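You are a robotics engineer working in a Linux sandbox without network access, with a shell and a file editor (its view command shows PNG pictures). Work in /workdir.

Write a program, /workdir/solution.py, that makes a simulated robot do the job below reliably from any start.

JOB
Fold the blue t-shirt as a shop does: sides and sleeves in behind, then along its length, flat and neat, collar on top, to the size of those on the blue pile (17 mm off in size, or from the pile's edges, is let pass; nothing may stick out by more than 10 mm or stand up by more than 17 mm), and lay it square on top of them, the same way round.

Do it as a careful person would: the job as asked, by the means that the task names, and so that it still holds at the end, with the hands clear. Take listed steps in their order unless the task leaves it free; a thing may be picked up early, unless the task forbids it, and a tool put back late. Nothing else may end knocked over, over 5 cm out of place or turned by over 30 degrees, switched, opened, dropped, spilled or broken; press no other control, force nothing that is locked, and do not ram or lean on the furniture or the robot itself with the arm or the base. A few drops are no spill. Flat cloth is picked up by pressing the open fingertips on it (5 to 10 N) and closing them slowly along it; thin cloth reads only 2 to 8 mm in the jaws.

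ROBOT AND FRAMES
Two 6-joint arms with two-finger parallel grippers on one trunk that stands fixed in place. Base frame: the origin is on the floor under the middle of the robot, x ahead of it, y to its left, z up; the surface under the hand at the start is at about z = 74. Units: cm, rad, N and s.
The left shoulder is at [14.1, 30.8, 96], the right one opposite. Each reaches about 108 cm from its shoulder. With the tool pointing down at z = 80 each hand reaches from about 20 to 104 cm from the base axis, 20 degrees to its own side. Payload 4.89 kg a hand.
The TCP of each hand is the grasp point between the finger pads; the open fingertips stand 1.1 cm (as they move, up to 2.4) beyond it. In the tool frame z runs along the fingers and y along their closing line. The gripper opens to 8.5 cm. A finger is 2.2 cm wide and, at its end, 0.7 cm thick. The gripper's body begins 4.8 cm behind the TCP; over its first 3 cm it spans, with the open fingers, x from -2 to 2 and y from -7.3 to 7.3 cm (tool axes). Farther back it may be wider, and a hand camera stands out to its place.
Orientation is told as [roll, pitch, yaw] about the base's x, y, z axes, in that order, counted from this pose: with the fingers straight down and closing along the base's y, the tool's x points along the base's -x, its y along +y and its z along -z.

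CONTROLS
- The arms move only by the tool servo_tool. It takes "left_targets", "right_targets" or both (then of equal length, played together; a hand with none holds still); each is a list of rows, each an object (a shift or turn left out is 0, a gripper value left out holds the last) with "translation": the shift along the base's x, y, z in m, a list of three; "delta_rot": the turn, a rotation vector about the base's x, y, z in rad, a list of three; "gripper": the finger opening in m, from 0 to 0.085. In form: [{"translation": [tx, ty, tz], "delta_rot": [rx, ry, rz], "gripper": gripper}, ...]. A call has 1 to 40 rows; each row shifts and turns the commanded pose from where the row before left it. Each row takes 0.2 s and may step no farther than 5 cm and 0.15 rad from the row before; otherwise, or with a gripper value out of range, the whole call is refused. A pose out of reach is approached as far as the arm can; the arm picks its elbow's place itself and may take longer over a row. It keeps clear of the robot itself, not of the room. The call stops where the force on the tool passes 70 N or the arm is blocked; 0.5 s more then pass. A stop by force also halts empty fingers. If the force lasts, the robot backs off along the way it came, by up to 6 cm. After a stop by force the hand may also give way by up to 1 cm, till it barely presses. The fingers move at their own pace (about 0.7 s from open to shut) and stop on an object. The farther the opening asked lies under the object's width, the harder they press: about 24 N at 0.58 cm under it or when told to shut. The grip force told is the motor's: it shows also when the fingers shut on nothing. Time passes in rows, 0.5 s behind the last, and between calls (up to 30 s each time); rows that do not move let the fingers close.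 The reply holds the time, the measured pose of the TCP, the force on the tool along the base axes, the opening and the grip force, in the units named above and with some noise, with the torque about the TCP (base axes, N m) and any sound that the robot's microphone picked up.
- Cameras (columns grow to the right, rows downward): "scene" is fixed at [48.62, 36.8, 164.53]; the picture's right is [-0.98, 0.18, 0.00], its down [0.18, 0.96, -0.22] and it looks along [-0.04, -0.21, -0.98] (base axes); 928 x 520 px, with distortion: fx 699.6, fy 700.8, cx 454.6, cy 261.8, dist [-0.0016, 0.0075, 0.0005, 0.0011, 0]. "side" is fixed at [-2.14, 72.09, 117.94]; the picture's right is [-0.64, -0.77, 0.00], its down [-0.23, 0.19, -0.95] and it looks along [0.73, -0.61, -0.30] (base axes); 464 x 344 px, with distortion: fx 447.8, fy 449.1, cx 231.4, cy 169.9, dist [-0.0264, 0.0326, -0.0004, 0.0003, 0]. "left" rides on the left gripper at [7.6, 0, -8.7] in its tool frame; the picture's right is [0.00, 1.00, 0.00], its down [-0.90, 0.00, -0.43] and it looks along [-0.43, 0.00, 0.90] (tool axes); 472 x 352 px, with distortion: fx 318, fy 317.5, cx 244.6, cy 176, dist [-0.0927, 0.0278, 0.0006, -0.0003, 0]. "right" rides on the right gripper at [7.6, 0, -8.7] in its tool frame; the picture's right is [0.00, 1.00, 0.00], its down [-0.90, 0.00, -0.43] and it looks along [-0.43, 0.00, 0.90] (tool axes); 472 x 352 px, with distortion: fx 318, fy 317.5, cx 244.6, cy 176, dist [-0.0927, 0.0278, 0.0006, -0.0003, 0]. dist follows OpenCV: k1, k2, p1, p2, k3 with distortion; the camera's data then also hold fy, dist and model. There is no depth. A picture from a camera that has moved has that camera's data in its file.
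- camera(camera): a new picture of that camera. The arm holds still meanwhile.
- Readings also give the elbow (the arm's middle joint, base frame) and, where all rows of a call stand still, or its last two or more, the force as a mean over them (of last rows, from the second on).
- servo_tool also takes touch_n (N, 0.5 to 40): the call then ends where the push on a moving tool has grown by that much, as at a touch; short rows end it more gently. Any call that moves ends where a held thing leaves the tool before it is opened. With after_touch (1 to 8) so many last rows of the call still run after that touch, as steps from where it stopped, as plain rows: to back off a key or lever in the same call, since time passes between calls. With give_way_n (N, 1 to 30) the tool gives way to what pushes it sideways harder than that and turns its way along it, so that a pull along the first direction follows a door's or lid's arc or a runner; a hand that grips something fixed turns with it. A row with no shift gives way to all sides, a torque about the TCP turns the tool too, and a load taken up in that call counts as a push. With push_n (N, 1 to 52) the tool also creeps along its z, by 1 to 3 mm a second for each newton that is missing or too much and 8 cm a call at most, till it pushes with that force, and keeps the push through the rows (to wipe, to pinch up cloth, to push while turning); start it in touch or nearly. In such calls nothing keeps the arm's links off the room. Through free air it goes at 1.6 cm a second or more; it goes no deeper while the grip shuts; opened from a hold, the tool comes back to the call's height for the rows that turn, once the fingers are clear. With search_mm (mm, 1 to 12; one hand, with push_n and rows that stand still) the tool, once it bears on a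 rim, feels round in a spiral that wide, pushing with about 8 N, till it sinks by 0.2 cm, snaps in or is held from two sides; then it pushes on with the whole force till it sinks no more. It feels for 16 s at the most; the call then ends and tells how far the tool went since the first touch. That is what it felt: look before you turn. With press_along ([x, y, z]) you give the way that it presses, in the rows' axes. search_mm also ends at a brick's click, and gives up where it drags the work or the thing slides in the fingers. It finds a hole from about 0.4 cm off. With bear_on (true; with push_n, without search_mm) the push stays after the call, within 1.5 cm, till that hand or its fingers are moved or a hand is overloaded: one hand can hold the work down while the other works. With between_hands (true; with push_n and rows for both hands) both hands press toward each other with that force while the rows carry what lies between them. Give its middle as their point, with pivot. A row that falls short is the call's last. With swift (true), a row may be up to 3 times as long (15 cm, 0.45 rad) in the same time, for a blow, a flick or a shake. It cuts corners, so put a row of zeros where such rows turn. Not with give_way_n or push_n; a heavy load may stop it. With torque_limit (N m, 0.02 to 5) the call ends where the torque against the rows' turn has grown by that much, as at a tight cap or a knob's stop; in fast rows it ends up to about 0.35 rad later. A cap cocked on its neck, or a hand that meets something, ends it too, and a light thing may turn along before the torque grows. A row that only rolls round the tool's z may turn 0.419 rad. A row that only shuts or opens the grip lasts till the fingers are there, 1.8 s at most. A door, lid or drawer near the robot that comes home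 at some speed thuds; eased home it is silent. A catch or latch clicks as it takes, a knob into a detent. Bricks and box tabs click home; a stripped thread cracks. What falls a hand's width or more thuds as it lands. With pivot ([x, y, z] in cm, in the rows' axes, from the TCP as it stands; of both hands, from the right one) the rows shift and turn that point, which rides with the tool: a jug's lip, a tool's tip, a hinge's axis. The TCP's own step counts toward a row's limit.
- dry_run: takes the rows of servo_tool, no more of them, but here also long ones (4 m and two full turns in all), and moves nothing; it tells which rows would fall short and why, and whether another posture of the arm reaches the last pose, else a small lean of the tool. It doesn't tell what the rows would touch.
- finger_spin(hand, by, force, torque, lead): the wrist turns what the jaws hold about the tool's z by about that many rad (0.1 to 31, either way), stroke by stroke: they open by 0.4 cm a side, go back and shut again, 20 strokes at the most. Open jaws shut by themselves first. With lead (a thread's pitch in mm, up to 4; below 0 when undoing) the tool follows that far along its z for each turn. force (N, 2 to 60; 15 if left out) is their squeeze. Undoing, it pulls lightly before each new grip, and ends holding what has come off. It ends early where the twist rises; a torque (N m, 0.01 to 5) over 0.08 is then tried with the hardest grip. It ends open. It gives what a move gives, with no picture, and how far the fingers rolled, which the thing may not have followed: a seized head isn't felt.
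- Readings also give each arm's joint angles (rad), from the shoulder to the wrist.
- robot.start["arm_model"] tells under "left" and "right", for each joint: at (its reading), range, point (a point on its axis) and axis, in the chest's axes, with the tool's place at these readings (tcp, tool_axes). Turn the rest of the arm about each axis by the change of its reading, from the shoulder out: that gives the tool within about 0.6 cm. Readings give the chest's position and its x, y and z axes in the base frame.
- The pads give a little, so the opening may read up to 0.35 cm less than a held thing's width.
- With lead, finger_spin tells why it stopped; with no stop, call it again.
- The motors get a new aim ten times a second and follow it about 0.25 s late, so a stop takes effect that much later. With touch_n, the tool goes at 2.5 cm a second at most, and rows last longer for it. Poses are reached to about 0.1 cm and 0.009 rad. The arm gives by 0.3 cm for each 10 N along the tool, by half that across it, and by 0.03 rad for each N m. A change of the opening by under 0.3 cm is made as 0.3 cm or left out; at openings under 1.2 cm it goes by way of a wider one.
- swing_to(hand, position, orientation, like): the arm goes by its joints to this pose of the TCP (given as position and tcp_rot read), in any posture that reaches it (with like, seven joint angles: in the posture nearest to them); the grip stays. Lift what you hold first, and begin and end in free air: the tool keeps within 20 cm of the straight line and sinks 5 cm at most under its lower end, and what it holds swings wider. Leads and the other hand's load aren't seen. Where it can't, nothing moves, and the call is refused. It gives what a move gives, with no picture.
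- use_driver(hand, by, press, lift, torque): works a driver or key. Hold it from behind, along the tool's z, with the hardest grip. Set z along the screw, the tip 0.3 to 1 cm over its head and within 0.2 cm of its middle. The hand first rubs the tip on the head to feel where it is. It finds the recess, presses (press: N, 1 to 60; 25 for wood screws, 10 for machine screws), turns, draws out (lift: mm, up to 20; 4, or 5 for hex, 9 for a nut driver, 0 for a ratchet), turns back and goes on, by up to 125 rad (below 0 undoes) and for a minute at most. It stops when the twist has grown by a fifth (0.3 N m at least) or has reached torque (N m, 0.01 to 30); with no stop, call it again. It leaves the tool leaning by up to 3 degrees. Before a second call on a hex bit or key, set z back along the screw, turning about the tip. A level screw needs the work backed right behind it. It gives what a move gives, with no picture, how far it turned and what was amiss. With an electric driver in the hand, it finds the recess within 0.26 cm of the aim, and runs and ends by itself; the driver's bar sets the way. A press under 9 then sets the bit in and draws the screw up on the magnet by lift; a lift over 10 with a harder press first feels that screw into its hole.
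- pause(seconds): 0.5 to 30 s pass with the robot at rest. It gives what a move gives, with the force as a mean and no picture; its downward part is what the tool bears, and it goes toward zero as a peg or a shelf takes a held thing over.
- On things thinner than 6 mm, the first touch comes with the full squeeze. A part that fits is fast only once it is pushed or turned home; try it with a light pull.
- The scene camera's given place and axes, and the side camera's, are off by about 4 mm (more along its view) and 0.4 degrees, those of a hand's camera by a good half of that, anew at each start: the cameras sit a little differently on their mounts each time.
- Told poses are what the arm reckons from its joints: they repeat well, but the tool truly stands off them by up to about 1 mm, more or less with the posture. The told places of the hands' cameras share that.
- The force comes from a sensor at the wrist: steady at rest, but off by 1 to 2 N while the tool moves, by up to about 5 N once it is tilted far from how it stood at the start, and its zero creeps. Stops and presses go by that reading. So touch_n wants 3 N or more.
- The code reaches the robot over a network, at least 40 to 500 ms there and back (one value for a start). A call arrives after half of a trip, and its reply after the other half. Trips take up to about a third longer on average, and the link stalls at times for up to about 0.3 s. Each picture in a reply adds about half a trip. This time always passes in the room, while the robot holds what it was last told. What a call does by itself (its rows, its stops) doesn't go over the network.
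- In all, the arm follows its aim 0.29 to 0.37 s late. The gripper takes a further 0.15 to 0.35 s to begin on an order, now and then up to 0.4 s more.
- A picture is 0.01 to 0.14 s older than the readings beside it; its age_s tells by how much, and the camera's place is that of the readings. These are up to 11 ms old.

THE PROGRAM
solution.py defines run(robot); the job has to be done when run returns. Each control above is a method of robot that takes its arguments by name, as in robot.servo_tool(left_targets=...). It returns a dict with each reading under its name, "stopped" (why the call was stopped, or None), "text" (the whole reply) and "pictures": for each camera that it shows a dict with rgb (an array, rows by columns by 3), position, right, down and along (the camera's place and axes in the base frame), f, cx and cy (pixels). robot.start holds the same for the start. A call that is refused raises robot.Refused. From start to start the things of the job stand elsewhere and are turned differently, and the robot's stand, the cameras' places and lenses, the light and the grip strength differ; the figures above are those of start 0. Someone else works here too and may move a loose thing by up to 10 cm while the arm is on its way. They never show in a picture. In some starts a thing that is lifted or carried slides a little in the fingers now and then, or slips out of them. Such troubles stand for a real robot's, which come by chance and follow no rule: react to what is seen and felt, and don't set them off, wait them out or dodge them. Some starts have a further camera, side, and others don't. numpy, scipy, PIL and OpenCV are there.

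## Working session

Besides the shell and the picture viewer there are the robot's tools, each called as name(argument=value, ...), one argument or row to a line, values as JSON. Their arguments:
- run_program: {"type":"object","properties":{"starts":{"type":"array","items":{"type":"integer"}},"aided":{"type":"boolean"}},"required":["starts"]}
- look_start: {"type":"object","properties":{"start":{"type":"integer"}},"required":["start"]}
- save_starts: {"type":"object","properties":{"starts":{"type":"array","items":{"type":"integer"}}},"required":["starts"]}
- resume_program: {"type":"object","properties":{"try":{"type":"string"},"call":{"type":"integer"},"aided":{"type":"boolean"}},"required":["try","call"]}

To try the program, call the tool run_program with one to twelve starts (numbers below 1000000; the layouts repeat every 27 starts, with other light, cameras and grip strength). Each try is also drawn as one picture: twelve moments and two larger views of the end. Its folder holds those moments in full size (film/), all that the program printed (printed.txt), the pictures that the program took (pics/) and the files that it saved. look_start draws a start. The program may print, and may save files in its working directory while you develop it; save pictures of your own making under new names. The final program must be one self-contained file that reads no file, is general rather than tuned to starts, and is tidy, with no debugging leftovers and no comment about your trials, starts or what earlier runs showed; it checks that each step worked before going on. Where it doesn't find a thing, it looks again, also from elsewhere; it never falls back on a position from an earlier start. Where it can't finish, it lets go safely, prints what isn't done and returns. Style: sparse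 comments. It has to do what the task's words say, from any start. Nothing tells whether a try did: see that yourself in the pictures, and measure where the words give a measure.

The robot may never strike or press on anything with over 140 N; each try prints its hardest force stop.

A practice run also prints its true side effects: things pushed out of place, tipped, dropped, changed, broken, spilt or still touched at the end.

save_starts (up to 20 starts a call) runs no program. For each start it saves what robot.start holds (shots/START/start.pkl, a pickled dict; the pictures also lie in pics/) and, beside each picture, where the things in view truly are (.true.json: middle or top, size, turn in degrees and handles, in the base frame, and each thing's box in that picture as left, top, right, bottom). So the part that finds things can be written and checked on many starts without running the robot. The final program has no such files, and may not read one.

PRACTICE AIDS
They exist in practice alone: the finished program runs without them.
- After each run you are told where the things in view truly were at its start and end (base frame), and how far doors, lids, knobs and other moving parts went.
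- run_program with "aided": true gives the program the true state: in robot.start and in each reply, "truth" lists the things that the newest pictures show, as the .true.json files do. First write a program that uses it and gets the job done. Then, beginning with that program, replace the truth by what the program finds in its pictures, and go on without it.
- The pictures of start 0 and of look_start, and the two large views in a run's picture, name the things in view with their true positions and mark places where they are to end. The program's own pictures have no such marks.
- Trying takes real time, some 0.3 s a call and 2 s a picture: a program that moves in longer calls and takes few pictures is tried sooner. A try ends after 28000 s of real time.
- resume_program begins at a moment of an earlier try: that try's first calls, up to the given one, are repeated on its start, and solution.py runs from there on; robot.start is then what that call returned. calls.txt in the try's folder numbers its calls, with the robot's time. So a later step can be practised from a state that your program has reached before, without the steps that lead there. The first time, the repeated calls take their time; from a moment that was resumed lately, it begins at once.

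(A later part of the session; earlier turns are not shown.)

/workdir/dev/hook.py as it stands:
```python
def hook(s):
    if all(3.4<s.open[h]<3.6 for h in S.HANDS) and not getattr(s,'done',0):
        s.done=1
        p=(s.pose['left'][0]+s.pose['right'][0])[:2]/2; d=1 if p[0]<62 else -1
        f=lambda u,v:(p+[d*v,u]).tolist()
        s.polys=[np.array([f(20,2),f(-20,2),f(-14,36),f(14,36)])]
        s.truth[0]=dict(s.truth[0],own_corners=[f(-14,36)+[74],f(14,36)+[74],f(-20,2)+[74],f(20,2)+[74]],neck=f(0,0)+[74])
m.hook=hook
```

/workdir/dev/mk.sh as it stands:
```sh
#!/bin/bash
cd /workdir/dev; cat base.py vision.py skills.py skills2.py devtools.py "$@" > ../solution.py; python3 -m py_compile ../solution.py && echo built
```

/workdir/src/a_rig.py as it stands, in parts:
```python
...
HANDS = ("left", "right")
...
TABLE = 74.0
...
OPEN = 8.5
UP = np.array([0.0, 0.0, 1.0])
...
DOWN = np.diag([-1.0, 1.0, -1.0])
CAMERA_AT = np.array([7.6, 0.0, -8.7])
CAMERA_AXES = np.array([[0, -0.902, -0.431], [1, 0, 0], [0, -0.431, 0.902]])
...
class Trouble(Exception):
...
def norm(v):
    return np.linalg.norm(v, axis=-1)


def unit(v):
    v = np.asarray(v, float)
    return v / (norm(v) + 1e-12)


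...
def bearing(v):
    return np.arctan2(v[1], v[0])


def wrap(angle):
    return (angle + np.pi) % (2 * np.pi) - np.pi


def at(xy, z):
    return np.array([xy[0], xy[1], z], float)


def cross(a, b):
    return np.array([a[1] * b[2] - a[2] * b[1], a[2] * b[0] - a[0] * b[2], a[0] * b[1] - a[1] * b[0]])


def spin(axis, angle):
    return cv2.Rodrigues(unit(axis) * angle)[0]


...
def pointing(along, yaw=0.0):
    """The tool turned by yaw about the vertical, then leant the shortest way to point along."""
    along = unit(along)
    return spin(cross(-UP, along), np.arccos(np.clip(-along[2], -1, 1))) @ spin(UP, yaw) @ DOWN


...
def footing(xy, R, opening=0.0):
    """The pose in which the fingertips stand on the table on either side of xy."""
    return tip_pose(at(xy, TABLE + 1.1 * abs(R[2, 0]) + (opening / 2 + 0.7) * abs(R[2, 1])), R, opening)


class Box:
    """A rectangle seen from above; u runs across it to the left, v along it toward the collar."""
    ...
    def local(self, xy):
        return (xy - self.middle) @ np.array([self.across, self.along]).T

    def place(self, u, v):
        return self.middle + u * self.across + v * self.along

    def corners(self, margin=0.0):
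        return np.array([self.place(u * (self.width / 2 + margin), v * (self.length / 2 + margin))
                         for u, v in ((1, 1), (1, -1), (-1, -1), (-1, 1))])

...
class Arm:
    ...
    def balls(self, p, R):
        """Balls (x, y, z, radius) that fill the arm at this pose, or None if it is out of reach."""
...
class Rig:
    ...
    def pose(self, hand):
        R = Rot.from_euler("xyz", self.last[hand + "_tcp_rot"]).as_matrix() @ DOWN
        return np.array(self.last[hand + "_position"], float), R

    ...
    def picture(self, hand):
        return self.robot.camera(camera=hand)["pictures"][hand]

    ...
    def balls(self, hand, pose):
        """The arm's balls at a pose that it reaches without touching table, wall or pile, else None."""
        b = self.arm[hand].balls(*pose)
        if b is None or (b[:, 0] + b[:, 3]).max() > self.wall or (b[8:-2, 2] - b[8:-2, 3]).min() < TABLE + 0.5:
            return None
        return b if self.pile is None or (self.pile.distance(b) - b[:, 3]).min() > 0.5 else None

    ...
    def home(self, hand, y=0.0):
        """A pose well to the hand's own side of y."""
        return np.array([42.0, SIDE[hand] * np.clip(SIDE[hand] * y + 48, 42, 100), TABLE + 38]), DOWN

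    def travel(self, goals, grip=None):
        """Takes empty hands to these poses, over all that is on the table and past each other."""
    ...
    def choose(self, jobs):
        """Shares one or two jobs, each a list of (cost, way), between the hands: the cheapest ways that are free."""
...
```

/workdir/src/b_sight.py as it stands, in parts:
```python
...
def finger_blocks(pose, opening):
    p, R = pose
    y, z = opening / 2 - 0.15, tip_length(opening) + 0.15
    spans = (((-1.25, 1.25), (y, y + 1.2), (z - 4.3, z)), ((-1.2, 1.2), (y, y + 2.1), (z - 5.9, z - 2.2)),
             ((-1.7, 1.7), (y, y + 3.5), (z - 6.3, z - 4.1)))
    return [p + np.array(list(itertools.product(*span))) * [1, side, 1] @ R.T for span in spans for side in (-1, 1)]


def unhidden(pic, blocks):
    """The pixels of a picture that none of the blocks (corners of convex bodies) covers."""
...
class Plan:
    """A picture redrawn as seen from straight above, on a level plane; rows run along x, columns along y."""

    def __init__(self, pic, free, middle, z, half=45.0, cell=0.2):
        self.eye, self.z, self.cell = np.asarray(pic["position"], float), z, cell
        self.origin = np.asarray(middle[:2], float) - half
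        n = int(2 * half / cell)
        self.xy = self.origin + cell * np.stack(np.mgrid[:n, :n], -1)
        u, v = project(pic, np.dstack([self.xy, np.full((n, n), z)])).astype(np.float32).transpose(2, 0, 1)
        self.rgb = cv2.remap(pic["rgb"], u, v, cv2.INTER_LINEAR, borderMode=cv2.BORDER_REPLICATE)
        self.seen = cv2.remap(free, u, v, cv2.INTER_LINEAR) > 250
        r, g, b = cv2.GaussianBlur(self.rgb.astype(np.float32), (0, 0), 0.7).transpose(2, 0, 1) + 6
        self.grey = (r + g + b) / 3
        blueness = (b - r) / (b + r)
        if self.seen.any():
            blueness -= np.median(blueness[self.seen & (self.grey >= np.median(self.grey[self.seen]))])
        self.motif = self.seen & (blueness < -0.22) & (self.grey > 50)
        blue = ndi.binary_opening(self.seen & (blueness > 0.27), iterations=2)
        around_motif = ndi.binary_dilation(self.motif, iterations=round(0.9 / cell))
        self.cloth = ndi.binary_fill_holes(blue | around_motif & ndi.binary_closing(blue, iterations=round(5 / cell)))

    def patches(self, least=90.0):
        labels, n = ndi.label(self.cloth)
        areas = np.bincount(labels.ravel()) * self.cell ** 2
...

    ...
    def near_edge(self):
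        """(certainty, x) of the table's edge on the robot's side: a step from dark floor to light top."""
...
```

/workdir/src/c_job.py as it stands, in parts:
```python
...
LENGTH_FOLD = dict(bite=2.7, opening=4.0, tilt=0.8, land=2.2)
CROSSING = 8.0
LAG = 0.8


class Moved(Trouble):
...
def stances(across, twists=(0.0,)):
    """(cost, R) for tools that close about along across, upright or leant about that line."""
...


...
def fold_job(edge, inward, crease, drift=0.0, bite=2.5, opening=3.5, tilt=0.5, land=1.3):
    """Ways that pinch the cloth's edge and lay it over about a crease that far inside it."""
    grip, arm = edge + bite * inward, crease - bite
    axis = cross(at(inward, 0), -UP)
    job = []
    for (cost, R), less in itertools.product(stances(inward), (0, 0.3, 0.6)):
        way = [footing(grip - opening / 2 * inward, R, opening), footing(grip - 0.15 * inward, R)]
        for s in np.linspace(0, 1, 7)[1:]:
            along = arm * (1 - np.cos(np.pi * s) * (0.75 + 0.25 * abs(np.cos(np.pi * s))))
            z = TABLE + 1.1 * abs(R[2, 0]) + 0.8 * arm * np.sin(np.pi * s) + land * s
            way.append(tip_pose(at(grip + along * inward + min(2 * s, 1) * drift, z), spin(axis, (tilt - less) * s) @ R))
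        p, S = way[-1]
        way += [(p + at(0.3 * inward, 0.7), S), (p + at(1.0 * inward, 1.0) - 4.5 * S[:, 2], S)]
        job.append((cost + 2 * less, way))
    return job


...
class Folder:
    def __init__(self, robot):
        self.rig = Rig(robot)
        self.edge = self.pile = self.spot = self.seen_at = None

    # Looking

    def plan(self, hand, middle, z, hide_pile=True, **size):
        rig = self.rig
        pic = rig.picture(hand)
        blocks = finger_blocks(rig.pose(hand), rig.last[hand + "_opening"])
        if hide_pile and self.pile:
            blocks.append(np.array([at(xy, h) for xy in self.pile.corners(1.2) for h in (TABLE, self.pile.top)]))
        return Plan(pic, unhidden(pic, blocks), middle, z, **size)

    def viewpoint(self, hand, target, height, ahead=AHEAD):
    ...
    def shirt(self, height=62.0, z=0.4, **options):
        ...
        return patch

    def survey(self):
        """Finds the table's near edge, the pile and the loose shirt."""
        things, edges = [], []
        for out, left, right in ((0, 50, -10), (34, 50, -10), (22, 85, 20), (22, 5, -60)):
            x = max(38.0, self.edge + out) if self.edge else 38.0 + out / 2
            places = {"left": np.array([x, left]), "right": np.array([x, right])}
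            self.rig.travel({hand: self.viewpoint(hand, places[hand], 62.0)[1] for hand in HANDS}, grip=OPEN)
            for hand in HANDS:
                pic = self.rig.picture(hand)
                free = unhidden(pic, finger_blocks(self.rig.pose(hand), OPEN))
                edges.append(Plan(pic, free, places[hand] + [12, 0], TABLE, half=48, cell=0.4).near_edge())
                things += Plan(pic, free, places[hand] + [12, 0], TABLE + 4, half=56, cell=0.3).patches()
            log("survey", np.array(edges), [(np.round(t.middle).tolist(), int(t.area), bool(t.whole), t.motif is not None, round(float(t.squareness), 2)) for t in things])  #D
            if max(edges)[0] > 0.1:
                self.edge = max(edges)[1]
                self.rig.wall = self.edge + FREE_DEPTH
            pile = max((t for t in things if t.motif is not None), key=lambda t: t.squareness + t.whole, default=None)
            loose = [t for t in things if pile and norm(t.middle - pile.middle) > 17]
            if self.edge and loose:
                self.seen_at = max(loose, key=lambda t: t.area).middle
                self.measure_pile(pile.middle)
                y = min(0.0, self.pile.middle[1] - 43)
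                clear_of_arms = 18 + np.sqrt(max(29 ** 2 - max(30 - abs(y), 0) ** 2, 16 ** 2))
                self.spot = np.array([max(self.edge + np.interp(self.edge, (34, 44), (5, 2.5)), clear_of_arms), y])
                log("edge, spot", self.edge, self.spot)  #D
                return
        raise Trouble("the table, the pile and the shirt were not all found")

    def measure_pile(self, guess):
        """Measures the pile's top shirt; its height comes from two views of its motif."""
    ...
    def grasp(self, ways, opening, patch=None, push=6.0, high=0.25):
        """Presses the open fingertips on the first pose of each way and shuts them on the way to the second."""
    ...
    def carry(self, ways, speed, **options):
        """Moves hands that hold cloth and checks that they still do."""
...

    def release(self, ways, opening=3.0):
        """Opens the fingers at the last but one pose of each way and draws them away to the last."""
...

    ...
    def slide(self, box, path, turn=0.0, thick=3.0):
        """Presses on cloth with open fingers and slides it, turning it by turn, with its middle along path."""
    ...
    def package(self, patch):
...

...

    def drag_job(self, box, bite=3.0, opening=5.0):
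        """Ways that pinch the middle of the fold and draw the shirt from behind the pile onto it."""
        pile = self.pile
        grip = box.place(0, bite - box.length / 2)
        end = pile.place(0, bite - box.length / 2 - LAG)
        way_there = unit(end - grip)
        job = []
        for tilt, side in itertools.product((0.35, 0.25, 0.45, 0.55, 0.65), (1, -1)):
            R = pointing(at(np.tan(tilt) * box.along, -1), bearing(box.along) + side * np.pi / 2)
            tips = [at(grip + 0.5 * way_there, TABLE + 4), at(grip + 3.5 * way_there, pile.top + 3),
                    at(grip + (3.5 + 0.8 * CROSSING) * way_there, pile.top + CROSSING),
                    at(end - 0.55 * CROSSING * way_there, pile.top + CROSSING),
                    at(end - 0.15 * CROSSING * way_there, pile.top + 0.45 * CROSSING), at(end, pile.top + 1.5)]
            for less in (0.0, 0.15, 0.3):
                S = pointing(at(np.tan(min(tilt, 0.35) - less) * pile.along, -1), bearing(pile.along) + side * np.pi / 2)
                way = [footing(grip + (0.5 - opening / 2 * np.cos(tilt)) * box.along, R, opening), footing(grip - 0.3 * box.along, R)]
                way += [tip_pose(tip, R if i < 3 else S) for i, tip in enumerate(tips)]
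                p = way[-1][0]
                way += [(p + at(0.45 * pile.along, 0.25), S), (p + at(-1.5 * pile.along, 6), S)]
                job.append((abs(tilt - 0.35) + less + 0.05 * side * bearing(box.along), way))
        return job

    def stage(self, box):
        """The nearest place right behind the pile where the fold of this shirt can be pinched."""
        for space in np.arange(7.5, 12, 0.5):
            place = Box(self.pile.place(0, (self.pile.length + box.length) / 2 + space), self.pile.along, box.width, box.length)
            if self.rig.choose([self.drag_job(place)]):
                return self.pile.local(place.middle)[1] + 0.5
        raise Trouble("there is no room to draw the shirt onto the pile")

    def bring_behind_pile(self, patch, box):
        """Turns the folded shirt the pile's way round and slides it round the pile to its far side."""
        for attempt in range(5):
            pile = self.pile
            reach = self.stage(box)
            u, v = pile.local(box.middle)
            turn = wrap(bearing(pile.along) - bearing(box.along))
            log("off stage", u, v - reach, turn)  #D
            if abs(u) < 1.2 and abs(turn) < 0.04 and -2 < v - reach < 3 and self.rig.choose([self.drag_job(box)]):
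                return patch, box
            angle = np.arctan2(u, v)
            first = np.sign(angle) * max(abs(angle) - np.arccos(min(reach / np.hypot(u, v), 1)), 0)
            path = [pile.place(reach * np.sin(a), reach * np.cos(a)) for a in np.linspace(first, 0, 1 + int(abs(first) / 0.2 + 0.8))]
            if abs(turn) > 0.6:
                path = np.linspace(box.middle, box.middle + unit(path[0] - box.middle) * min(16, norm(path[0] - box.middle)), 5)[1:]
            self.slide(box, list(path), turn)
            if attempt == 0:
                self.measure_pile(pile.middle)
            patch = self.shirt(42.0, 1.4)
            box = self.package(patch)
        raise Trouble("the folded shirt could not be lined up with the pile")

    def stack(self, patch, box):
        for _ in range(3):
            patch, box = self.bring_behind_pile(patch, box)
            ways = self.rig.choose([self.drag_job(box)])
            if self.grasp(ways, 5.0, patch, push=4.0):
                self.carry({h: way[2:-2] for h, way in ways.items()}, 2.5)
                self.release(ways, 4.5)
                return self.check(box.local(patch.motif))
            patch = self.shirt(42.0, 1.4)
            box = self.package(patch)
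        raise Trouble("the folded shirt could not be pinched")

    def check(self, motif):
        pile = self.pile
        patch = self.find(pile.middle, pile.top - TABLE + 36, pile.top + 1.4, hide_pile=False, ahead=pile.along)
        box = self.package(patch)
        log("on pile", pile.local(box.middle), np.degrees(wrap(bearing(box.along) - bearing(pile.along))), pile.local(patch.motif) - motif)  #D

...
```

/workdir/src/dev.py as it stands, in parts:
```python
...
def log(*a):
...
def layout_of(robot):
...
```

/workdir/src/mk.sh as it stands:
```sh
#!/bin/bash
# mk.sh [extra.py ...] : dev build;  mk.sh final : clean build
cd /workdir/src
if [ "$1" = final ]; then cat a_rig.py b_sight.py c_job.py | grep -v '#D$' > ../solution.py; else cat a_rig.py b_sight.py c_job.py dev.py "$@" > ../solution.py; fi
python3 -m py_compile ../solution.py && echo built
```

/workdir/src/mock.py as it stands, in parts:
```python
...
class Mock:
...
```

```bash
cd /workdir; for n in 2 15; do cut -c1-160 tmp/mock/$n/log.txt | grep -v "^\[....\] #"; done; cut -c1-200 tmp/mock/13/log.txt | tail -75
```

```text
[   7] survey [[0.3, 54.0], [0.3, 54.0]] [([75.0, -6.0], 201, False, False, 0.73)]
[   7] survey [[0.3, 54.0], [0.3, 54.0], [0.0, 52.8], [0.0, 52.8]] [([75.0, -6.0], 201, False, False, 0.73), ([91.0, 40.0], 443, True, True, 0.99), ([79.0, -7.0
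[   8] pile [90.95, 39.9] 5.96 18.53 22.38 80.21 [-0.04, -2.98]
[   8] edge, spot 54.0 [56.5, -3.1]
[   8] spread 0 332.08 0.0 None
[   8] changed 0.01 2117
[   8] span 27.99
[   8] spread 1 1299.8 0.97 None
[   8] flat? 29.14 42.93 [0.91, 0.95, 1.0, 1.01, 0.95, 0.91] [21.46, 21.41] 1299.8
[   8] changed 0.01 2149
[   8] span 27.66
[   9] spread 2 1412.84 0.96 None
[   9] flat? 31.6 42.92 [0.92, 0.96, 1.01, 1.0, 0.96, 0.92] [23.19, 23.22] 1412.84
[   9] beyond 1 [6.1, 13.43]
[   9] changed 0.49 2377
[   9] beyond 1 [-0.09, -0.16]
[   9] first crease 0.0 9.18
[   9] beyond -1 [6.29, 13.59]
[   9] changed 0.0 2288
[   9] beyond -1 [-0.06, 0.04]
[   9] strip [77.84, -2.9] 0.53 18.4 42.94
[   4] survey [[0.3, 23.6], [0.3, 23.6]] [([42.0, 22.0], 439, False, True, 0.95), ([42.0, 22.0], 457, False, True, 0.98), ([48.0, -19.0], 298, True, False, 0.73
[   4] pile [42.22, 21.69] -5.93 18.5 22.3 80.21 [-0.01, -3.31]
[   4] edge, spot 23.6 [45.67, -21.31]
[   4] spread 0 331.12 0.0 None
[   4] changed 0.01 2114
[   4] span 27.95
[   4] spread 1 1299.88 0.96 None
[   4] flat? 29.14 42.94 [0.91, 0.95, 1.0, 1.0, 0.95, 0.92] [21.49, 21.38] 1299.88
[   5] changed 0.01 2144
[   5] span 27.75
[   5] spread 2 1411.24 0.96 None
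[   5] flat? 31.61 42.93 [0.92, 0.96, 1.01, 1.01, 0.96, 0.92] [23.14, 23.27] 1411.24
[   5] beyond 1 [6.15, 13.4]
[   5] changed 0.0 2128
[   5] beyond 1 [-0.1, -0.24]
[   5] first crease -0.0 9.23
[   5] beyond -1 [6.38, 13.64]
[   6] changed 0.02 2127
[   6] beyond -1 [-0.02, 0.04]
[   6] strip [66.99, -21.11] 0.56 18.4 42.93
[  46] spread 2 1412.4 0.96 None
[  46] flat? 31.6 42.91 [0.92, 0.96, 1.01, 1.01, 0.96, 0.92] [23.18, 23.22] 1412.4
[  46] beyond 1 [6.1, 13.42]
[  46] #34 t=68.2 n=13  ('l', [52.66, 4.65, 82.32], 3.5000000000000004, [0.0, 0.0, 0.0]) ('r', [81.89, 12.24, 82.47], 3.5000000000000004, [0.0, 0.0, 0.0])
[  46] #35 pic left
[  46] changed 0.52 2128
[  46] #36 t=72.0 n=13  ('l', [42.0, 42.0, 112.0], 8.5, [0.0, 0.0, 0.0]) ('r', [65.9, -15.06, 126.4], 8.5, [0.0, 0.0, 0.0])
[  46] #37 pic right
[  47] #38 t=75.8 n=13  ('l', [52.67, 4.65, 82.33], 3.5000000000000004, [0.0, 0.0, 0.0]) ('r', [81.9, 12.25, 82.47], 3.5000000000000004, [0.0, 0.0, 0.0])
[  47] #39 t=77.2 n=3  ('l', [52.67, 4.65, 76.57], 3.5000000000000004, [0.0, 0.0, 0.0]) ('r', [81.89, 12.24, 76.72], 3.5000000000000004, [0.0, 0.0, 0.0])
[  47] #40 t=79.4 n=7  ('l', [52.68, 3.05, 76.5], 0.5, [0.0, 0.0, 0.0]) ('r', [81.89, 10.64, 76.64], 0.5, [0.0, 0.0, 0.0])
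[  47] #41 t=82.6 n=12  ('l', [52.77, -5.46, 77.42], 0.5, [0.0, 0.0, 0.0]) ('r', [82.11, -12.48, 77.58], 0.5, [0.0, 0.0, 0.0])
[  47] #42 t=85.0 n=8  ('l', [52.79, -8.62, 82.38], 3.0, [0.0, 0.0, 0.0]) ('r', [81.42, -15.63, 82.47], 3.0, [0.0, 0.0, 0.0])
[  47] #43 t=88.6 n=14  ('l', [42.0, 42.0, 112.0], 8.5, [0.0, 0.0, 0.0]) ('r', [67.48, -14.26, 122.3], 8.5, [0.0, 0.0, 0.0])
[  47] #44 pic right
[  47] #45 t=90.2 n=2  ('l', [42.0, 42.0, 112.0], 8.5, [0.0, 0.0, 0.0]) ('r', [65.54, -18.57, 126.43], 8.5, [0.0, 0.0, 0.0])
[  47] #46 pic right
[  47] beyond 1 [-0.15, -0.23]
[  47] first crease 0.0 9.19
[  47] beyond -1 [6.31, 13.61]
[  47] #47 t=94.8 n=17  ('l', [52.96, -24.9, 82.32], 3.5000000000000004, [0.0, 0.0, 0.0]) ('r', [82.32, -31.9, 82.47], 3.5000000000000004, [0.0, 0.0, 0.0])
[  47] #48 pic left
[  47] changed 0.05 2127
[  47] #49 t=96.6 n=3  ('l', [52.95, -24.9, 76.58], 3.5000000000000004, [0.0, 0.0, 0.0]) ('r', [82.32, -31.9, 76.72], 3.5000000000000004, [0.0, 0.0, 0.0])
[  47] #50 t=98.8 n=7  ('l', [52.94, -23.3, 76.5], 0.5, [0.0, 0.0, 0.0]) ('r', [82.29, -30.31, 76.64], 0.5, [0.0, 0.0, 0.0])
[  47] #51 t=102.0 n=12  ('l', [52.85, -14.36, 77.43], 0.5, [0.0, 0.0, 0.0]) ('r', [82.05, -6.79, 77.58], 0.5, [0.0, 0.0, 0.0])
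[  47] #52 t=104.4 n=8  ('l', [52.81, -11.21, 82.38], 3.0, [0.0, 0.0, 0.0]) ('r', [81.31, -3.67, 82.47], 3.0, [0.0, 0.0, 0.0])
[  47] #53 t=108.2 n=15  ('l', [42.0, 42.0, 112.0], 8.5, [0.0, 0.0, 0.0]) ('r', [67.48, -14.33, 122.3], 8.5, [0.0, 0.0, 0.0])
[  47] #54 pic right
[  47] beyond -1 [-0.06, 0.03]
[  47] strip [72.25, -9.89] 0.59 18.4 42.95
[  47] #55 t=112.8 n=17  ('l', [90.65, -1.25, 82.51], 4.0, [0.0, 0.0, 0.0]) ('r', [90.86, -17.11, 82.27], 4.0, [0.0, 0.0, 0.0])
[  47] #56 pic left
[  47] changed 0.01 2366
[  47] #57 t=114.6 n=3  ('l', [90.66, -1.26, 76.97], 4.0, [0.0, 0.0, 0.0]) ('r', [90.86, -17.1, 76.71], 4.0, [0.0, 0.0, 0.0])
[  47] #58 t=116.8 n=7  ('l', [88.8, -1.21, 76.94], 0.5, [0.0, 0.0, 0.0]) ('r', [89.01, -17.12, 76.7], 0.5, [0.0, 0.0, 0.0])
[  47] #59 t=121.2 n=18  ('l', [49.93, -1.3, 78.2], 0.5, [0.0, 0.0, 0.0]) ('r', [49.85, -17.82, 77.89], 0.5, [0.0, 0.0, 0.0])
[  47] #60 t=123.6 n=8  ('l', [46.04, 0.74, 81.99], 3.0, [0.0, 0.0, 0.0]) ('r', [45.62, -17.87, 82.02], 3.0, [0.0, 0.0, 0.0])
[  47] #61 t=127.8 n=17  ('l', [42.0, 42.0, 112.0], 8.5, [0.0, 0.0, 0.0]) ('r', [63.37, -10.03, 105.32], 8.5, [0.0, 0.0, 0.0])
[  47] #62 pic right
[  47] package [59.36, -10.03] -179.9 18.6 22.98 [-0.04, -3.13] 1.0
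[  47] off stage -44.49 -27.3 2.77
[  47] slide right 1.11 [59.36, -10.03] [73.26, -2.1] 2.77
[  47] #63 t=130.8 n=9  ('l', [42.0, 45.9, 112.0], 8.5, [0.0, 0.0, 0.0]) ('r', [59.36, -10.03, 79.0], 8.5, [0.0, 0.0, 0.0])
[  48] #64 t=132.4 n=12 {'touch_n': 3} ('r', [59.37, -10.02, 76.0], 8.5, [0.0, 0.0, 0.0])
[  48] #65 t=138.0 n=24 {'push_n': 4.0, 'press_along': [0, 0, -1]} ('r', [73.26, -2.1, 76.0], 8.5, [0.0, 0.0, 0.0])
[  48] #66 t=139.2 n=2  ('r', [73.26, -2.1, 85.0], 8.5, [0.0, 0.0, 0.0])
[  48] #67 t=143.2 n=16  ('l', [75.82, 31.31, 103.48], 8.5, [0.0, 0.0, 0.0]) ('r', [42.0, -42.0, 112.0], 8.5, [0.0, 0.0, 0.0])
[  48] #68 pic left
[  48] pile [71.73, 32.89] -20.98 18.55 22.41 80.16 [0.0, -3.32]
[  48] #69 t=146.6 n=11  ('l', [42.0, 45.9, 112.0], 8.5, [0.0, 0.0, 0.0]) ('r', [73.74, -4.43, 105.95], 8.5, [0.0, 0.0, 0.0])
[  48] #70 pic right
[  48] package [73.33, -2.11] -20.62 18.74 22.91 [0.1, -3.02] 1.0
[  48] off stage -32.1 -17.14 -0.01
[  48] slide left 0.38 [73.33, -2.11] [100.83, 21.73] -0.01
[  48] #71 t=150.8 n=15  ('l', [70.53, -1.05, 79.0], 8.5, [0.0, 0.0, 0.0]) ('r', [42.0, -49.05, 112.0], 8.5, [0.0, 0.0, 0.0])
[  48] #72 t=152.4 n=12 {'touch_n': 3} ('l', [70.52, -1.05, 76.0], 8.5, [0.0, 0.0, 0.0])
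[  48] #73 t=156.0 n=14 {'push_n': 4.0, 'press_along': [0, 0, -1]} ('l', [98.03, 22.81, 76.0], 8.5, [0.0, 0.0, 0.0])
[  48] #74 t=157.2 n=2  ('l', [98.03, 22.81, 85.0], 8.5, [0.0, 0.0, 0.0])
[  48] #75 t=159.2 n=6  ('l', [87.86, 25.48, 108.28], 8.5, [0.0, 0.0, 0.0]) ('r', [42.0, -42.0, 112.0], 8.5, [0.0, 0.0, 0.0])
[  48] #76 pic left
[  48] package [100.86, 21.73] -20.89 18.74 22.99 [0.06, -2.58] 0.99
[  48] off stage 0.01 -0.0 -0.0
[  48] #77 t=162.6 n=11  ('l', [90.65, 25.64, 82.83], 5.0, [0.0, 0.0, 0.0]) ('r', [42.0, -42.0, 112.0], 5.0, [0.0, 0.0, 0.0])
[  48] #78 pic left
[  48] changed 0.02 2241
[  48] #79 t=164.4 n=3  ('l', [90.64, 25.63, 77.09], 5.0, [0.0, 0.0, 0.0])
[  48] #80 t=166.6 n=7  ('l', [92.08, 25.08, 76.66], 0.5, [0.0, 0.0, 0.0])
[  48] #81 t=171.6 n=21  ('l', [62.5, 36.43, 84.0], 0.5, [0.0, 0.0, 0.0])
[  48] #82 t=174.0 n=8  ('l', [61.1, 36.96, 90.01], 4.5, [0.0, 0.0, 0.0])
[  48] #83 t=177.4 n=13  ('l', [75.85, 31.31, 105.48], 8.5, [0.0, 0.0, 0.0]) ('r', [42.0, -42.0, 112.0], 8.5, [0.0, 0.0, 0.0])
[  48] #84 pic left
[  48] package [71.73, 32.88] -21.04 18.74 22.92 [0.01, -3.13] 1.0
[  48] on pile [-0.01, 0.0] -0.06 [-0.05, -0.55]
[  48] #85 t=180.2 n=8  ('l', [42.0, 48.0, 112.0], 8.5, [0.0, 0.0, 0.0]) ('r', [42.0, -48.0, 112.0], 8.5, [0.0, 0.0, 0.0])
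```

```bash
cd /workdir; cat > tmp/t4.py <<'E'
import sys; sys.path.insert(0,'/workdir/src')
from mock import *
for n,x,y in ((2,56.5,-3.1),(2,56,0),(15,45.7,-21.3),(15,42,-21.3),(15,42,-18)):
  m=Mock(n); rig=m.rig
  for s in (1,-1):
    job=S.fold_job(np.array([x+40.3,y+s*7.4]),np.array([-1.,0]),21,0,**S.LENGTH_FOLD)
    h='left' if s>0 else 'right'
    res=[(round(c,2),''.join('.' if rig.balls(h,p) is not None else 'x' for p in w),np.round(w[0][1][:,2],2).tolist()) for c,w in job]
    print(n,x,y,h,sorted(res,key=lambda r:(r[1].count('x'),r[0]))[:3])
E
python3 tmp/t4.py
```

```text
2 56.5 -3.1 left [(np.float64(1.13), 'x.........', [0.0, -0.6, -0.8]), (np.float64(1.13), 'x.........', [-0.0, -0.6, -0.8]), (np.float64(1.73), 'x.........', [0.0, -0.6, -0.8])]
2 56.5 -3.1 right [(np.float64(1.13), '..........', [0.0, 0.6, -0.8]), (np.float64(1.13), '..........', [-0.0, 0.6, -0.8]), (np.float64(1.73), '..........', [0.0, 0.6, -0.8])]
2 56 0 left [(np.float64(1.13), '..........', [0.0, -0.6, -0.8]), (np.float64(1.13), '..........', [-0.0, -0.6, -0.8]), (np.float64(1.73), '..........', [0.0, -0.6, -0.8])]
2 56 0 right [(np.float64(1.13), '..........', [0.0, 0.6, -0.8]), (np.float64(1.13), '..........', [-0.0, 0.6, -0.8]), (np.float64(1.73), '..........', [0.0, 0.6, -0.8])]
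15 45.7 -21.3 left [(np.float64(1.48), '..........', [0.0, -0.46, -0.89]), (np.float64(1.48), '..........', [-0.0, -0.46, -0.89]), (np.float64(1.73), '..........', [0.0, -0.6, -0.8])]
15 45.7 -21.3 right [(np.float64(0.88), '..........', [0.0, -0.46, -0.89]), (np.float64(0.88), '..........', [-0.0, -0.46, -0.89]), (np.float64(1.13), '..........', [0.0, -0.6, -0.8])]
15 42 -21.3 left [(np.float64(0.38), '..........', [0.0, -0.16, -0.99]), (np.float64(0.38), '..........', [-0.0, -0.16, -0.99]), (np.float64(0.63), '..........', [0.0, -0.31, -0.95])]
15 42 -21.3 right [(np.float64(0.88), '..........', [0.0, -0.46, -0.89]), (np.float64(0.88), '..........', [-0.0, -0.46, -0.89]), (np.float64(1.13), '..........', [0.0, -0.6, -0.8])]
15 42 -18 left [(np.float64(0.38), '..........', [0.0, -0.16, -0.99]), (np.float64(0.38), '..........', [-0.0, -0.16, -0.99]), (np.float64(0.63), '..........', [0.0, -0.31, -0.95])]
15 42 -18 right [(np.float64(0.88), '..........', [0.0, -0.46, -0.89]), (np.float64(0.88), '..........', [-0.0, -0.46, -0.89]), (np.float64(1.13), '..........', [0.0, -0.6, -0.8])]
```

```bash
cd /workdir/src; python3 - <<'E'
import re
s=open('c_job.py').read()
s=s.replace("y = min(0.0, self.pile.middle[1] - 43)","y = min(0.0, self.pile.corners()[:, 1].min() - 29)")
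s=s.replace("""    for (cost, R), less in itertools.product(stances(inward), (0, 0.3, 0.6)):
        way = [""","""    for (cost, R), less, out in itertools.product(stances(inward), (0, 0.3, 0.6), (0, 0.12, 0.24)):
        R = spin(axis, out) @ R
        way = [""")
s=s.replace("spin(axis, (tilt - less) * s) @ R","spin(axis, (tilt - less - out) * s) @ R").replace("job.append((cost + 2 * less, way))","job.append((cost + 2 * less + 10 * out, way))")
s=s.replace("""        return Plan(pic, unhidden(pic, blocks), middle, z, **size)
""","""        plan = Plan(pic, unhidden(pic, blocks), middle, z, self.plain.get(hand), **size)
        self.plain[hand] = plan.plain
        return plan
""")
s=s.replace("""        self.edge = self.pile = self.spot = self.seen_at = None
""","""        self.edge = self.pile = self.spot = self.seen_at = None
        self.plain = {}
""")
s=s.replace("""                pic = self.rig.picture(hand)
                free = unhidden(pic, finger_blocks(self.rig.pose(hand), OPEN))
                edges.append(Plan(pic, free, places[hand] + [12, 0], TABLE, half=48, cell=0.4).near_edge())
                things += Plan(pic, free, places[hand] + [12, 0], TABLE + 4, half=56, cell=0.3).patches()
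""","""                edges.append(self.plan(hand, places[hand] + [12, 0], TABLE, half=48, cell=0.4).near_edge())
                things += self.plan(hand, places[hand] + [12, 0], TABLE + 4, half=56, cell=0.3).patches()
""")
open('c_job.py','w').write(s)
s=open('b_sight.py').read()
s=s.replace("def __init__(self, pic, free, middle, z, half=45.0, cell=0.2):","def __init__(self, pic, free, middle, z, plain=None, half=45.0, cell=0.2):")
s=s.replace("""        if self.seen.any():
            blueness -= np.median(blueness[self.seen & (self.grey >= np.median(self.grey[self.seen]))])
""","""        if plain is None or half > 20:
            plain = np.median(blueness[self.seen & (self.grey >= np.percentile(self.grey[self.seen], 65))])
        self.plain = plain
        blueness -= plain
""")
open('b_sight.py','w').write(s)
E
python3 - <<'E'
import numpy as np
exec(open('/workdir/src/a_rig.py').read())
inward=np.array([-1.,0]); axis=cross(at(inward,0),-UP); print((spin(axis,0.3)@DOWN)[:,2])
E
./mk.sh; python3 mock.py 2 15 13 6 3 18| cut -c1-600
```

```text
[ 0.29552021  0.         -0.95533649]
built
Not done: there is no room to draw the shirt onto the pile
2 t=131 calls 67 cpu 3 clear 1.4 slides 0
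15 t=173 calls 84 cpu 3 clear 3.8 slides 2
13 t=176 calls 88 cpu 3 clear 2.6 slides 2
6 t=176 calls 90 cpu 4 clear 2.8 slides 2
3 t=168 calls 82 cpu 3 clear 1.7 slides 2 ('look', 34, 6, -100.0, [('r', [36.0, -27.0, 98.0], [0.28, 0.0, -0.96], 'reach')])
18 t=177 calls 87 cpu 3 clear 1.1 slides 2
```

```bash
cd /workdir; cat > tmp/t4.py <<'E'
import sys; sys.path.insert(0,'/workdir/src')
from mock import *
m=Mock(2); rig=m.rig; pile=m.pile
rig.pile=S.Box(pile.middle,pile.along,pile.width+1.5,pile.length+1.5,80.2); rig.wall=54+68
for space in (6,7,8,9,10,11,12,13,14):
    out=[]
    for tilt in (.35,.45,.55,.65,.75,.85,.95):
        grip=pile.place(0,pile.length/2+space+3)
        R=S.pointing(S.at(np.tan(tilt)*pile.along,-1),S.bearing(pile.along)+np.pi/2)
        P=[S.footing(grip+(0.5-2.5*np.cos(tilt))*pile.along,R,5),S.footing(grip-.3*pile.along,R)]
        out.append(''.join('r' if rig.arm['left'].balls(*p) is None else 'p' if rig.balls('left',p) is None else '.' for p in P))
    print(space,out)
a=rig.arm['left']; print(a.upper,a.fore,a.offset,a.link,a.tool,a.base)
E
python3 tmp/t4.py
```

```text
6 ['rr', 'rr', 'pr', 'pp', 'pp', 'pp', 'pp']
7 ['rr', 'rr', 'rr', 'pr', 'pp', 'pp', 'pp']
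8 ['rr', 'rr', 'rr', 'rr', 'pp', 'pp', 'pp']
9 ['rr', 'rr', 'rr', 'rr', 'pr', 'pr', 'pp']
10 ['rr', 'rr', 'rr', 'rr', 'rr', 'rr', 'pr']
11 ['rr', 'rr', 'rr', 'rr', 'rr', 'rr', 'rr']
12 ['rr', 'rr', 'rr', 'rr', 'rr', 'rr', 'rr']
13 ['rr', 'rr', 'rr', 'rr', 'rr', 'rr', 'rr']
14 ['rr', 'rr', 'rr', 'rr', 'rr', 'rr', 'rr']
42.49853911608457 39.202882350852924 -13.402537660199432 10.004818704186057 24.210129878925134 [ 6.   42.01 96.  ]
```

```bash
cd /workdir/src; python3 - <<'E'
s=open('a_rig.py').read()
s=s.replace("""    def corners(self, margin=0.0):""","""    def turned(self, quarters):
        \"\"\"The same rectangle with its axes turned to the right by no or one quarter turn.\"\"\"
        return Box(self.middle, -self.across, self.length, self.width, self.top) if quarters else self

    def corners(self, margin=0.0):""")
open('a_rig.py','w').write(s)
s=open('c_job.py').read()
s=s.replace("LAG = 0.8\n","LAG = 0.8\nAPPROACHES = (0, 1)\n")
s=s.replace("""    def drag_job(self, box, bite=3.0, opening=5.0):
        \"\"\"Ways that pinch the middle of the fold and draw the shirt from behind the pile onto it.\"\"\"
        pile = self.pile
""","""    def drag_job(self, box, quarters, bite=3.0, opening=5.0):
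        \"\"\"Ways that pinch the middle of the edge that faces the pile and draw the shirt onto the pile.\"\"\"
        pile, box = self.pile.turned(quarters), box.turned(quarters)
""")
a=s.index("    def stage(self, box):"); b=s.index("    def check(self, motif):")
s=s[:a]+'''    def stage(self, box):
        """(quarters, distance) of the place from which the shirt is drawn: behind the pile, else on its right."""
        for quarters, space in itertools.product(APPROACHES, np.arange(8, 12, 0.5)):
            pile = self.pile.turned(quarters)
            reach = (pile.length + box.turned(quarters).length) / 2 + space
            places = [Box(pile.place(0, reach + d), self.pile.along, box.width, box.length) for d in (-0.5, 1)]
            if all(self.rig.choose([self.drag_job(place, quarters)]) for place in places):
                return quarters, reach
        raise Trouble("there is no room to draw the shirt onto the pile")

    def line_up(self, patch, box):
        """Turns the folded shirt the pile's way round and slides it round the pile to where it is drawn from."""
        for attempt in range(5):
            quarters, reach = self.stage(box)
            pile = self.pile.turned(quarters)
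            u, v = pile.local(box.middle)
            turn = wrap(bearing(self.pile.along) - bearing(box.along))
            log("off stage", quarters, u, v - reach, turn)  #D
            if attempt and abs(u) < 1.2 and abs(turn) < 0.04 and abs(v - reach) < 3:
                ways = self.rig.choose([self.drag_job(box, quarters)])
                if ways:
                    return patch, box, ways
            angle = np.arctan2(u, v)
            first = np.sign(angle) * max(abs(angle) - np.arccos(min(reach / np.hypot(u, v), 1)), 0)
            path = [pile.place(reach * np.sin(a), reach * np.cos(a)) for a in np.linspace(first, 0, 1 + int(abs(first) / 0.2 + 0.8))]
            if abs(turn) > 0.6:
                path = np.linspace(box.middle, box.middle + unit(path[0] - box.middle) * min(16, norm(path[0] - box.middle)), 5)[1:]
            self.slide(box, list(path), turn)
            if attempt == 0:
                self.measure_pile(pile.middle)
            patch = self.shirt(42.0, 1.4)
            box = self.package(patch)
        raise Trouble("the folded shirt could not be lined up with the pile")

    def stack(self, patch, box):
        for _ in range(3):
            patch, box, ways = self.line_up(patch, box)
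            if self.grasp(ways, 5.0, patch, push=4.0):
                self.carry({h: way[2:-2] for h, way in ways.items()}, 2.5)
                self.release(ways, 4.5)
                return self.check(box.local(patch.motif))
            patch = self.shirt(42.0, 1.4)
            box = self.package(patch)
        raise Trouble("the folded shirt could not be pinched")

'''+s[b:]
open('c_job.py','w').write(s)
E
cat >> dev.py <<'E'
def side_view(f, target, offsets=((-8, -30, 12),)):
    rig = f.rig
    for off in offsets:
        eye = np.asarray(target) + off
        for hand in HANDS:
            d = unit((np.asarray(target) - eye)[:2])
            for a in (0, .5, -.5, 1, -1, 1.57, -1.57, np.pi):
                along = unit(target - eye); right = unit(cross(along, UP)); down = cross(along, right)
                right, down = right * np.cos(a) + down * np.sin(a), down * np.cos(a) - right * np.sin(a)
                R = Rot.from_matrix(np.column_stack([right, down, along]) @ CAMERA_AXES.T).as_matrix()
                pose = eye - R @ CAMERA_AT, R
                if R[2, 2] < -0.3 and pose[0][2] > 87 and all(rig.balls(hand, (pose[0] + k * UP, R)) is not None for k in (0, 3)):
                    other = HANDS[hand == "left"]
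                    rig.travel({hand: pose, other: rig.home(other, eye[1])})
                    rig.picture(hand)
                    return
E
cat > v1.py <<'E'

_run = run
def run(robot):
    n = layout_of(robot)
    G = globals()
    var = {4: (1, .8, 8, 0), 0: (1, .5, 11, 0), 3: (1, 1.1, 6, 0), 6: (1, .8, 8, 1), 9: (1, .5, 6, 1), 13: (1, 1.1, 11, 0), 2: (1, .8, 6, 1), 15: (1, .8, 8, 0),
           1: (1, .8, 11, 1), 8: (0, .8, 6, 0), 22: (1, .5, 8, 0), 23: (0, 1.1, 8, 1)}.get(n, (1, .8, 8, 0))
    G["DIP"], LENGTH_FOLD["tilt"], G["CROSSING"] = var[:3]
    G["APPROACHES"] = (1,) if var[3] else (0, 1)
    log("layout", n, var)
    check = Folder.check
    def check2(f, motif):
        check(f, motif)
        side_view(f, at(f.pile.middle, 81), ((-6, -27, 19), (-25, -10, 19)))
    Folder.check = check2
    _run(robot)
    Folder.check = check
    print(n, var, round(time.time() - _T0))
E
./mk.sh v1.py; python3 mock.py 4 0 3 6 9 13 2 15 1 8 22 23| cut -c1-600
```

```text
built
4 (1, 0.8, 8, 0) 3
4 t=175 calls 84 cpu 3 clear 2.5 slides 2
0 (1, 0.5, 11, 0) 6
0 t=177 calls 84 cpu 3 clear 1.7 slides 2
3 (1, 1.1, 6, 0) 10
3 t=177 calls 84 cpu 3 clear 1.7 slides 2 ('look', 34, 6, -100.0, [('r', [36.0, -27.0, 98.0], [0.28, 0.0, -0.96], 'reach')]) ('', 82, 16, -100.0, [('l', [52.0, 51.0, 95.0], [0.44, 0.75, -0.5], 'reach')]) ('', 84, 1, -100.0, [('l', [50.0, 48.0, 94.0], [0.53, 0.75, -0.4], 'reach')])
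6 (1, 0.8, 8, 1) 13
6 t=165 calls 86 cpu 3 clear 2.8 slides 1
9 (1, 0.5, 6, 1) 16
9 t=172 calls 84 cpu 3 clear 1.7 slides 2
13 (1, 1.1, 11, 0) 20
13 t=179 calls 90 cpu 3 clear 2.6 slides 2
2 (1, 0.8, 6, 1) 23
2 t=181 calls 91 cpu 3 clear 1.4 slides 2
15 (1, 0.8, 8, 0) 27
15 t=183 calls 86 cpu 3 clear 3.8 slides 2
1 (1, 0.8, 11, 1) 30
1 t=178 calls 84 cpu 3 clear 2.5 slides 2 ('', 82, 20, -100.0, [('l', [68.0, 53.0, 94.0], [0.47, 0.74, -0.48], 'reach')]) ('', 84, 1, -100.0, [('l', [64.0, 50.0, 94.0], [0.53, 0.75, -0.4], 'reach')])
8 (0, 0.8, 6, 0) 33
8 t=176 calls 84 cpu 3 clear 1.7 slides 2
22 (1, 0.5, 8, 0) 36
22 t=179 calls 84 cpu 3 clear 1.6 slides 2 ('', 82, 19, -100.0, [('l', [59.0, 43.0, 94.0], [0.5, 0.77, -0.4], 'reach')]) ('', 84, 1, -100.0, [('l', [57.0, 42.0, 94.0], [0.54, 0.76, -0.36], 'reach')])
23 (0, 1.1, 8, 1) 40
23 t=166 calls 84 cpu 3 clear 1.2 slides 2
```

```bash
cd /workdir/src; sed -i 's/R\[2, 2\] < -0.3 and/R[2, 2] < -0.6 and/' dev.py; ./mk.sh v1.py; python3 mock.py 3 1 22 | cut -c1-400
```

```text
built
3 (1, 1.1, 6, 0) 3
3 t=173 calls 84 cpu 3 clear 1.7 slides 2 ('look', 34, 6, -100.0, [('r', [36.0, -27.0, 98.0], [0.28, 0.0, -0.96], 'reach')])
1 (1, 0.8, 11, 1) 7
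1 t=173 calls 84 cpu 3 clear 2.5 slides 2
22 (1, 0.5, 8, 0) 10
22 t=174 calls 84 cpu 3 clear 1.6 slides 2
```

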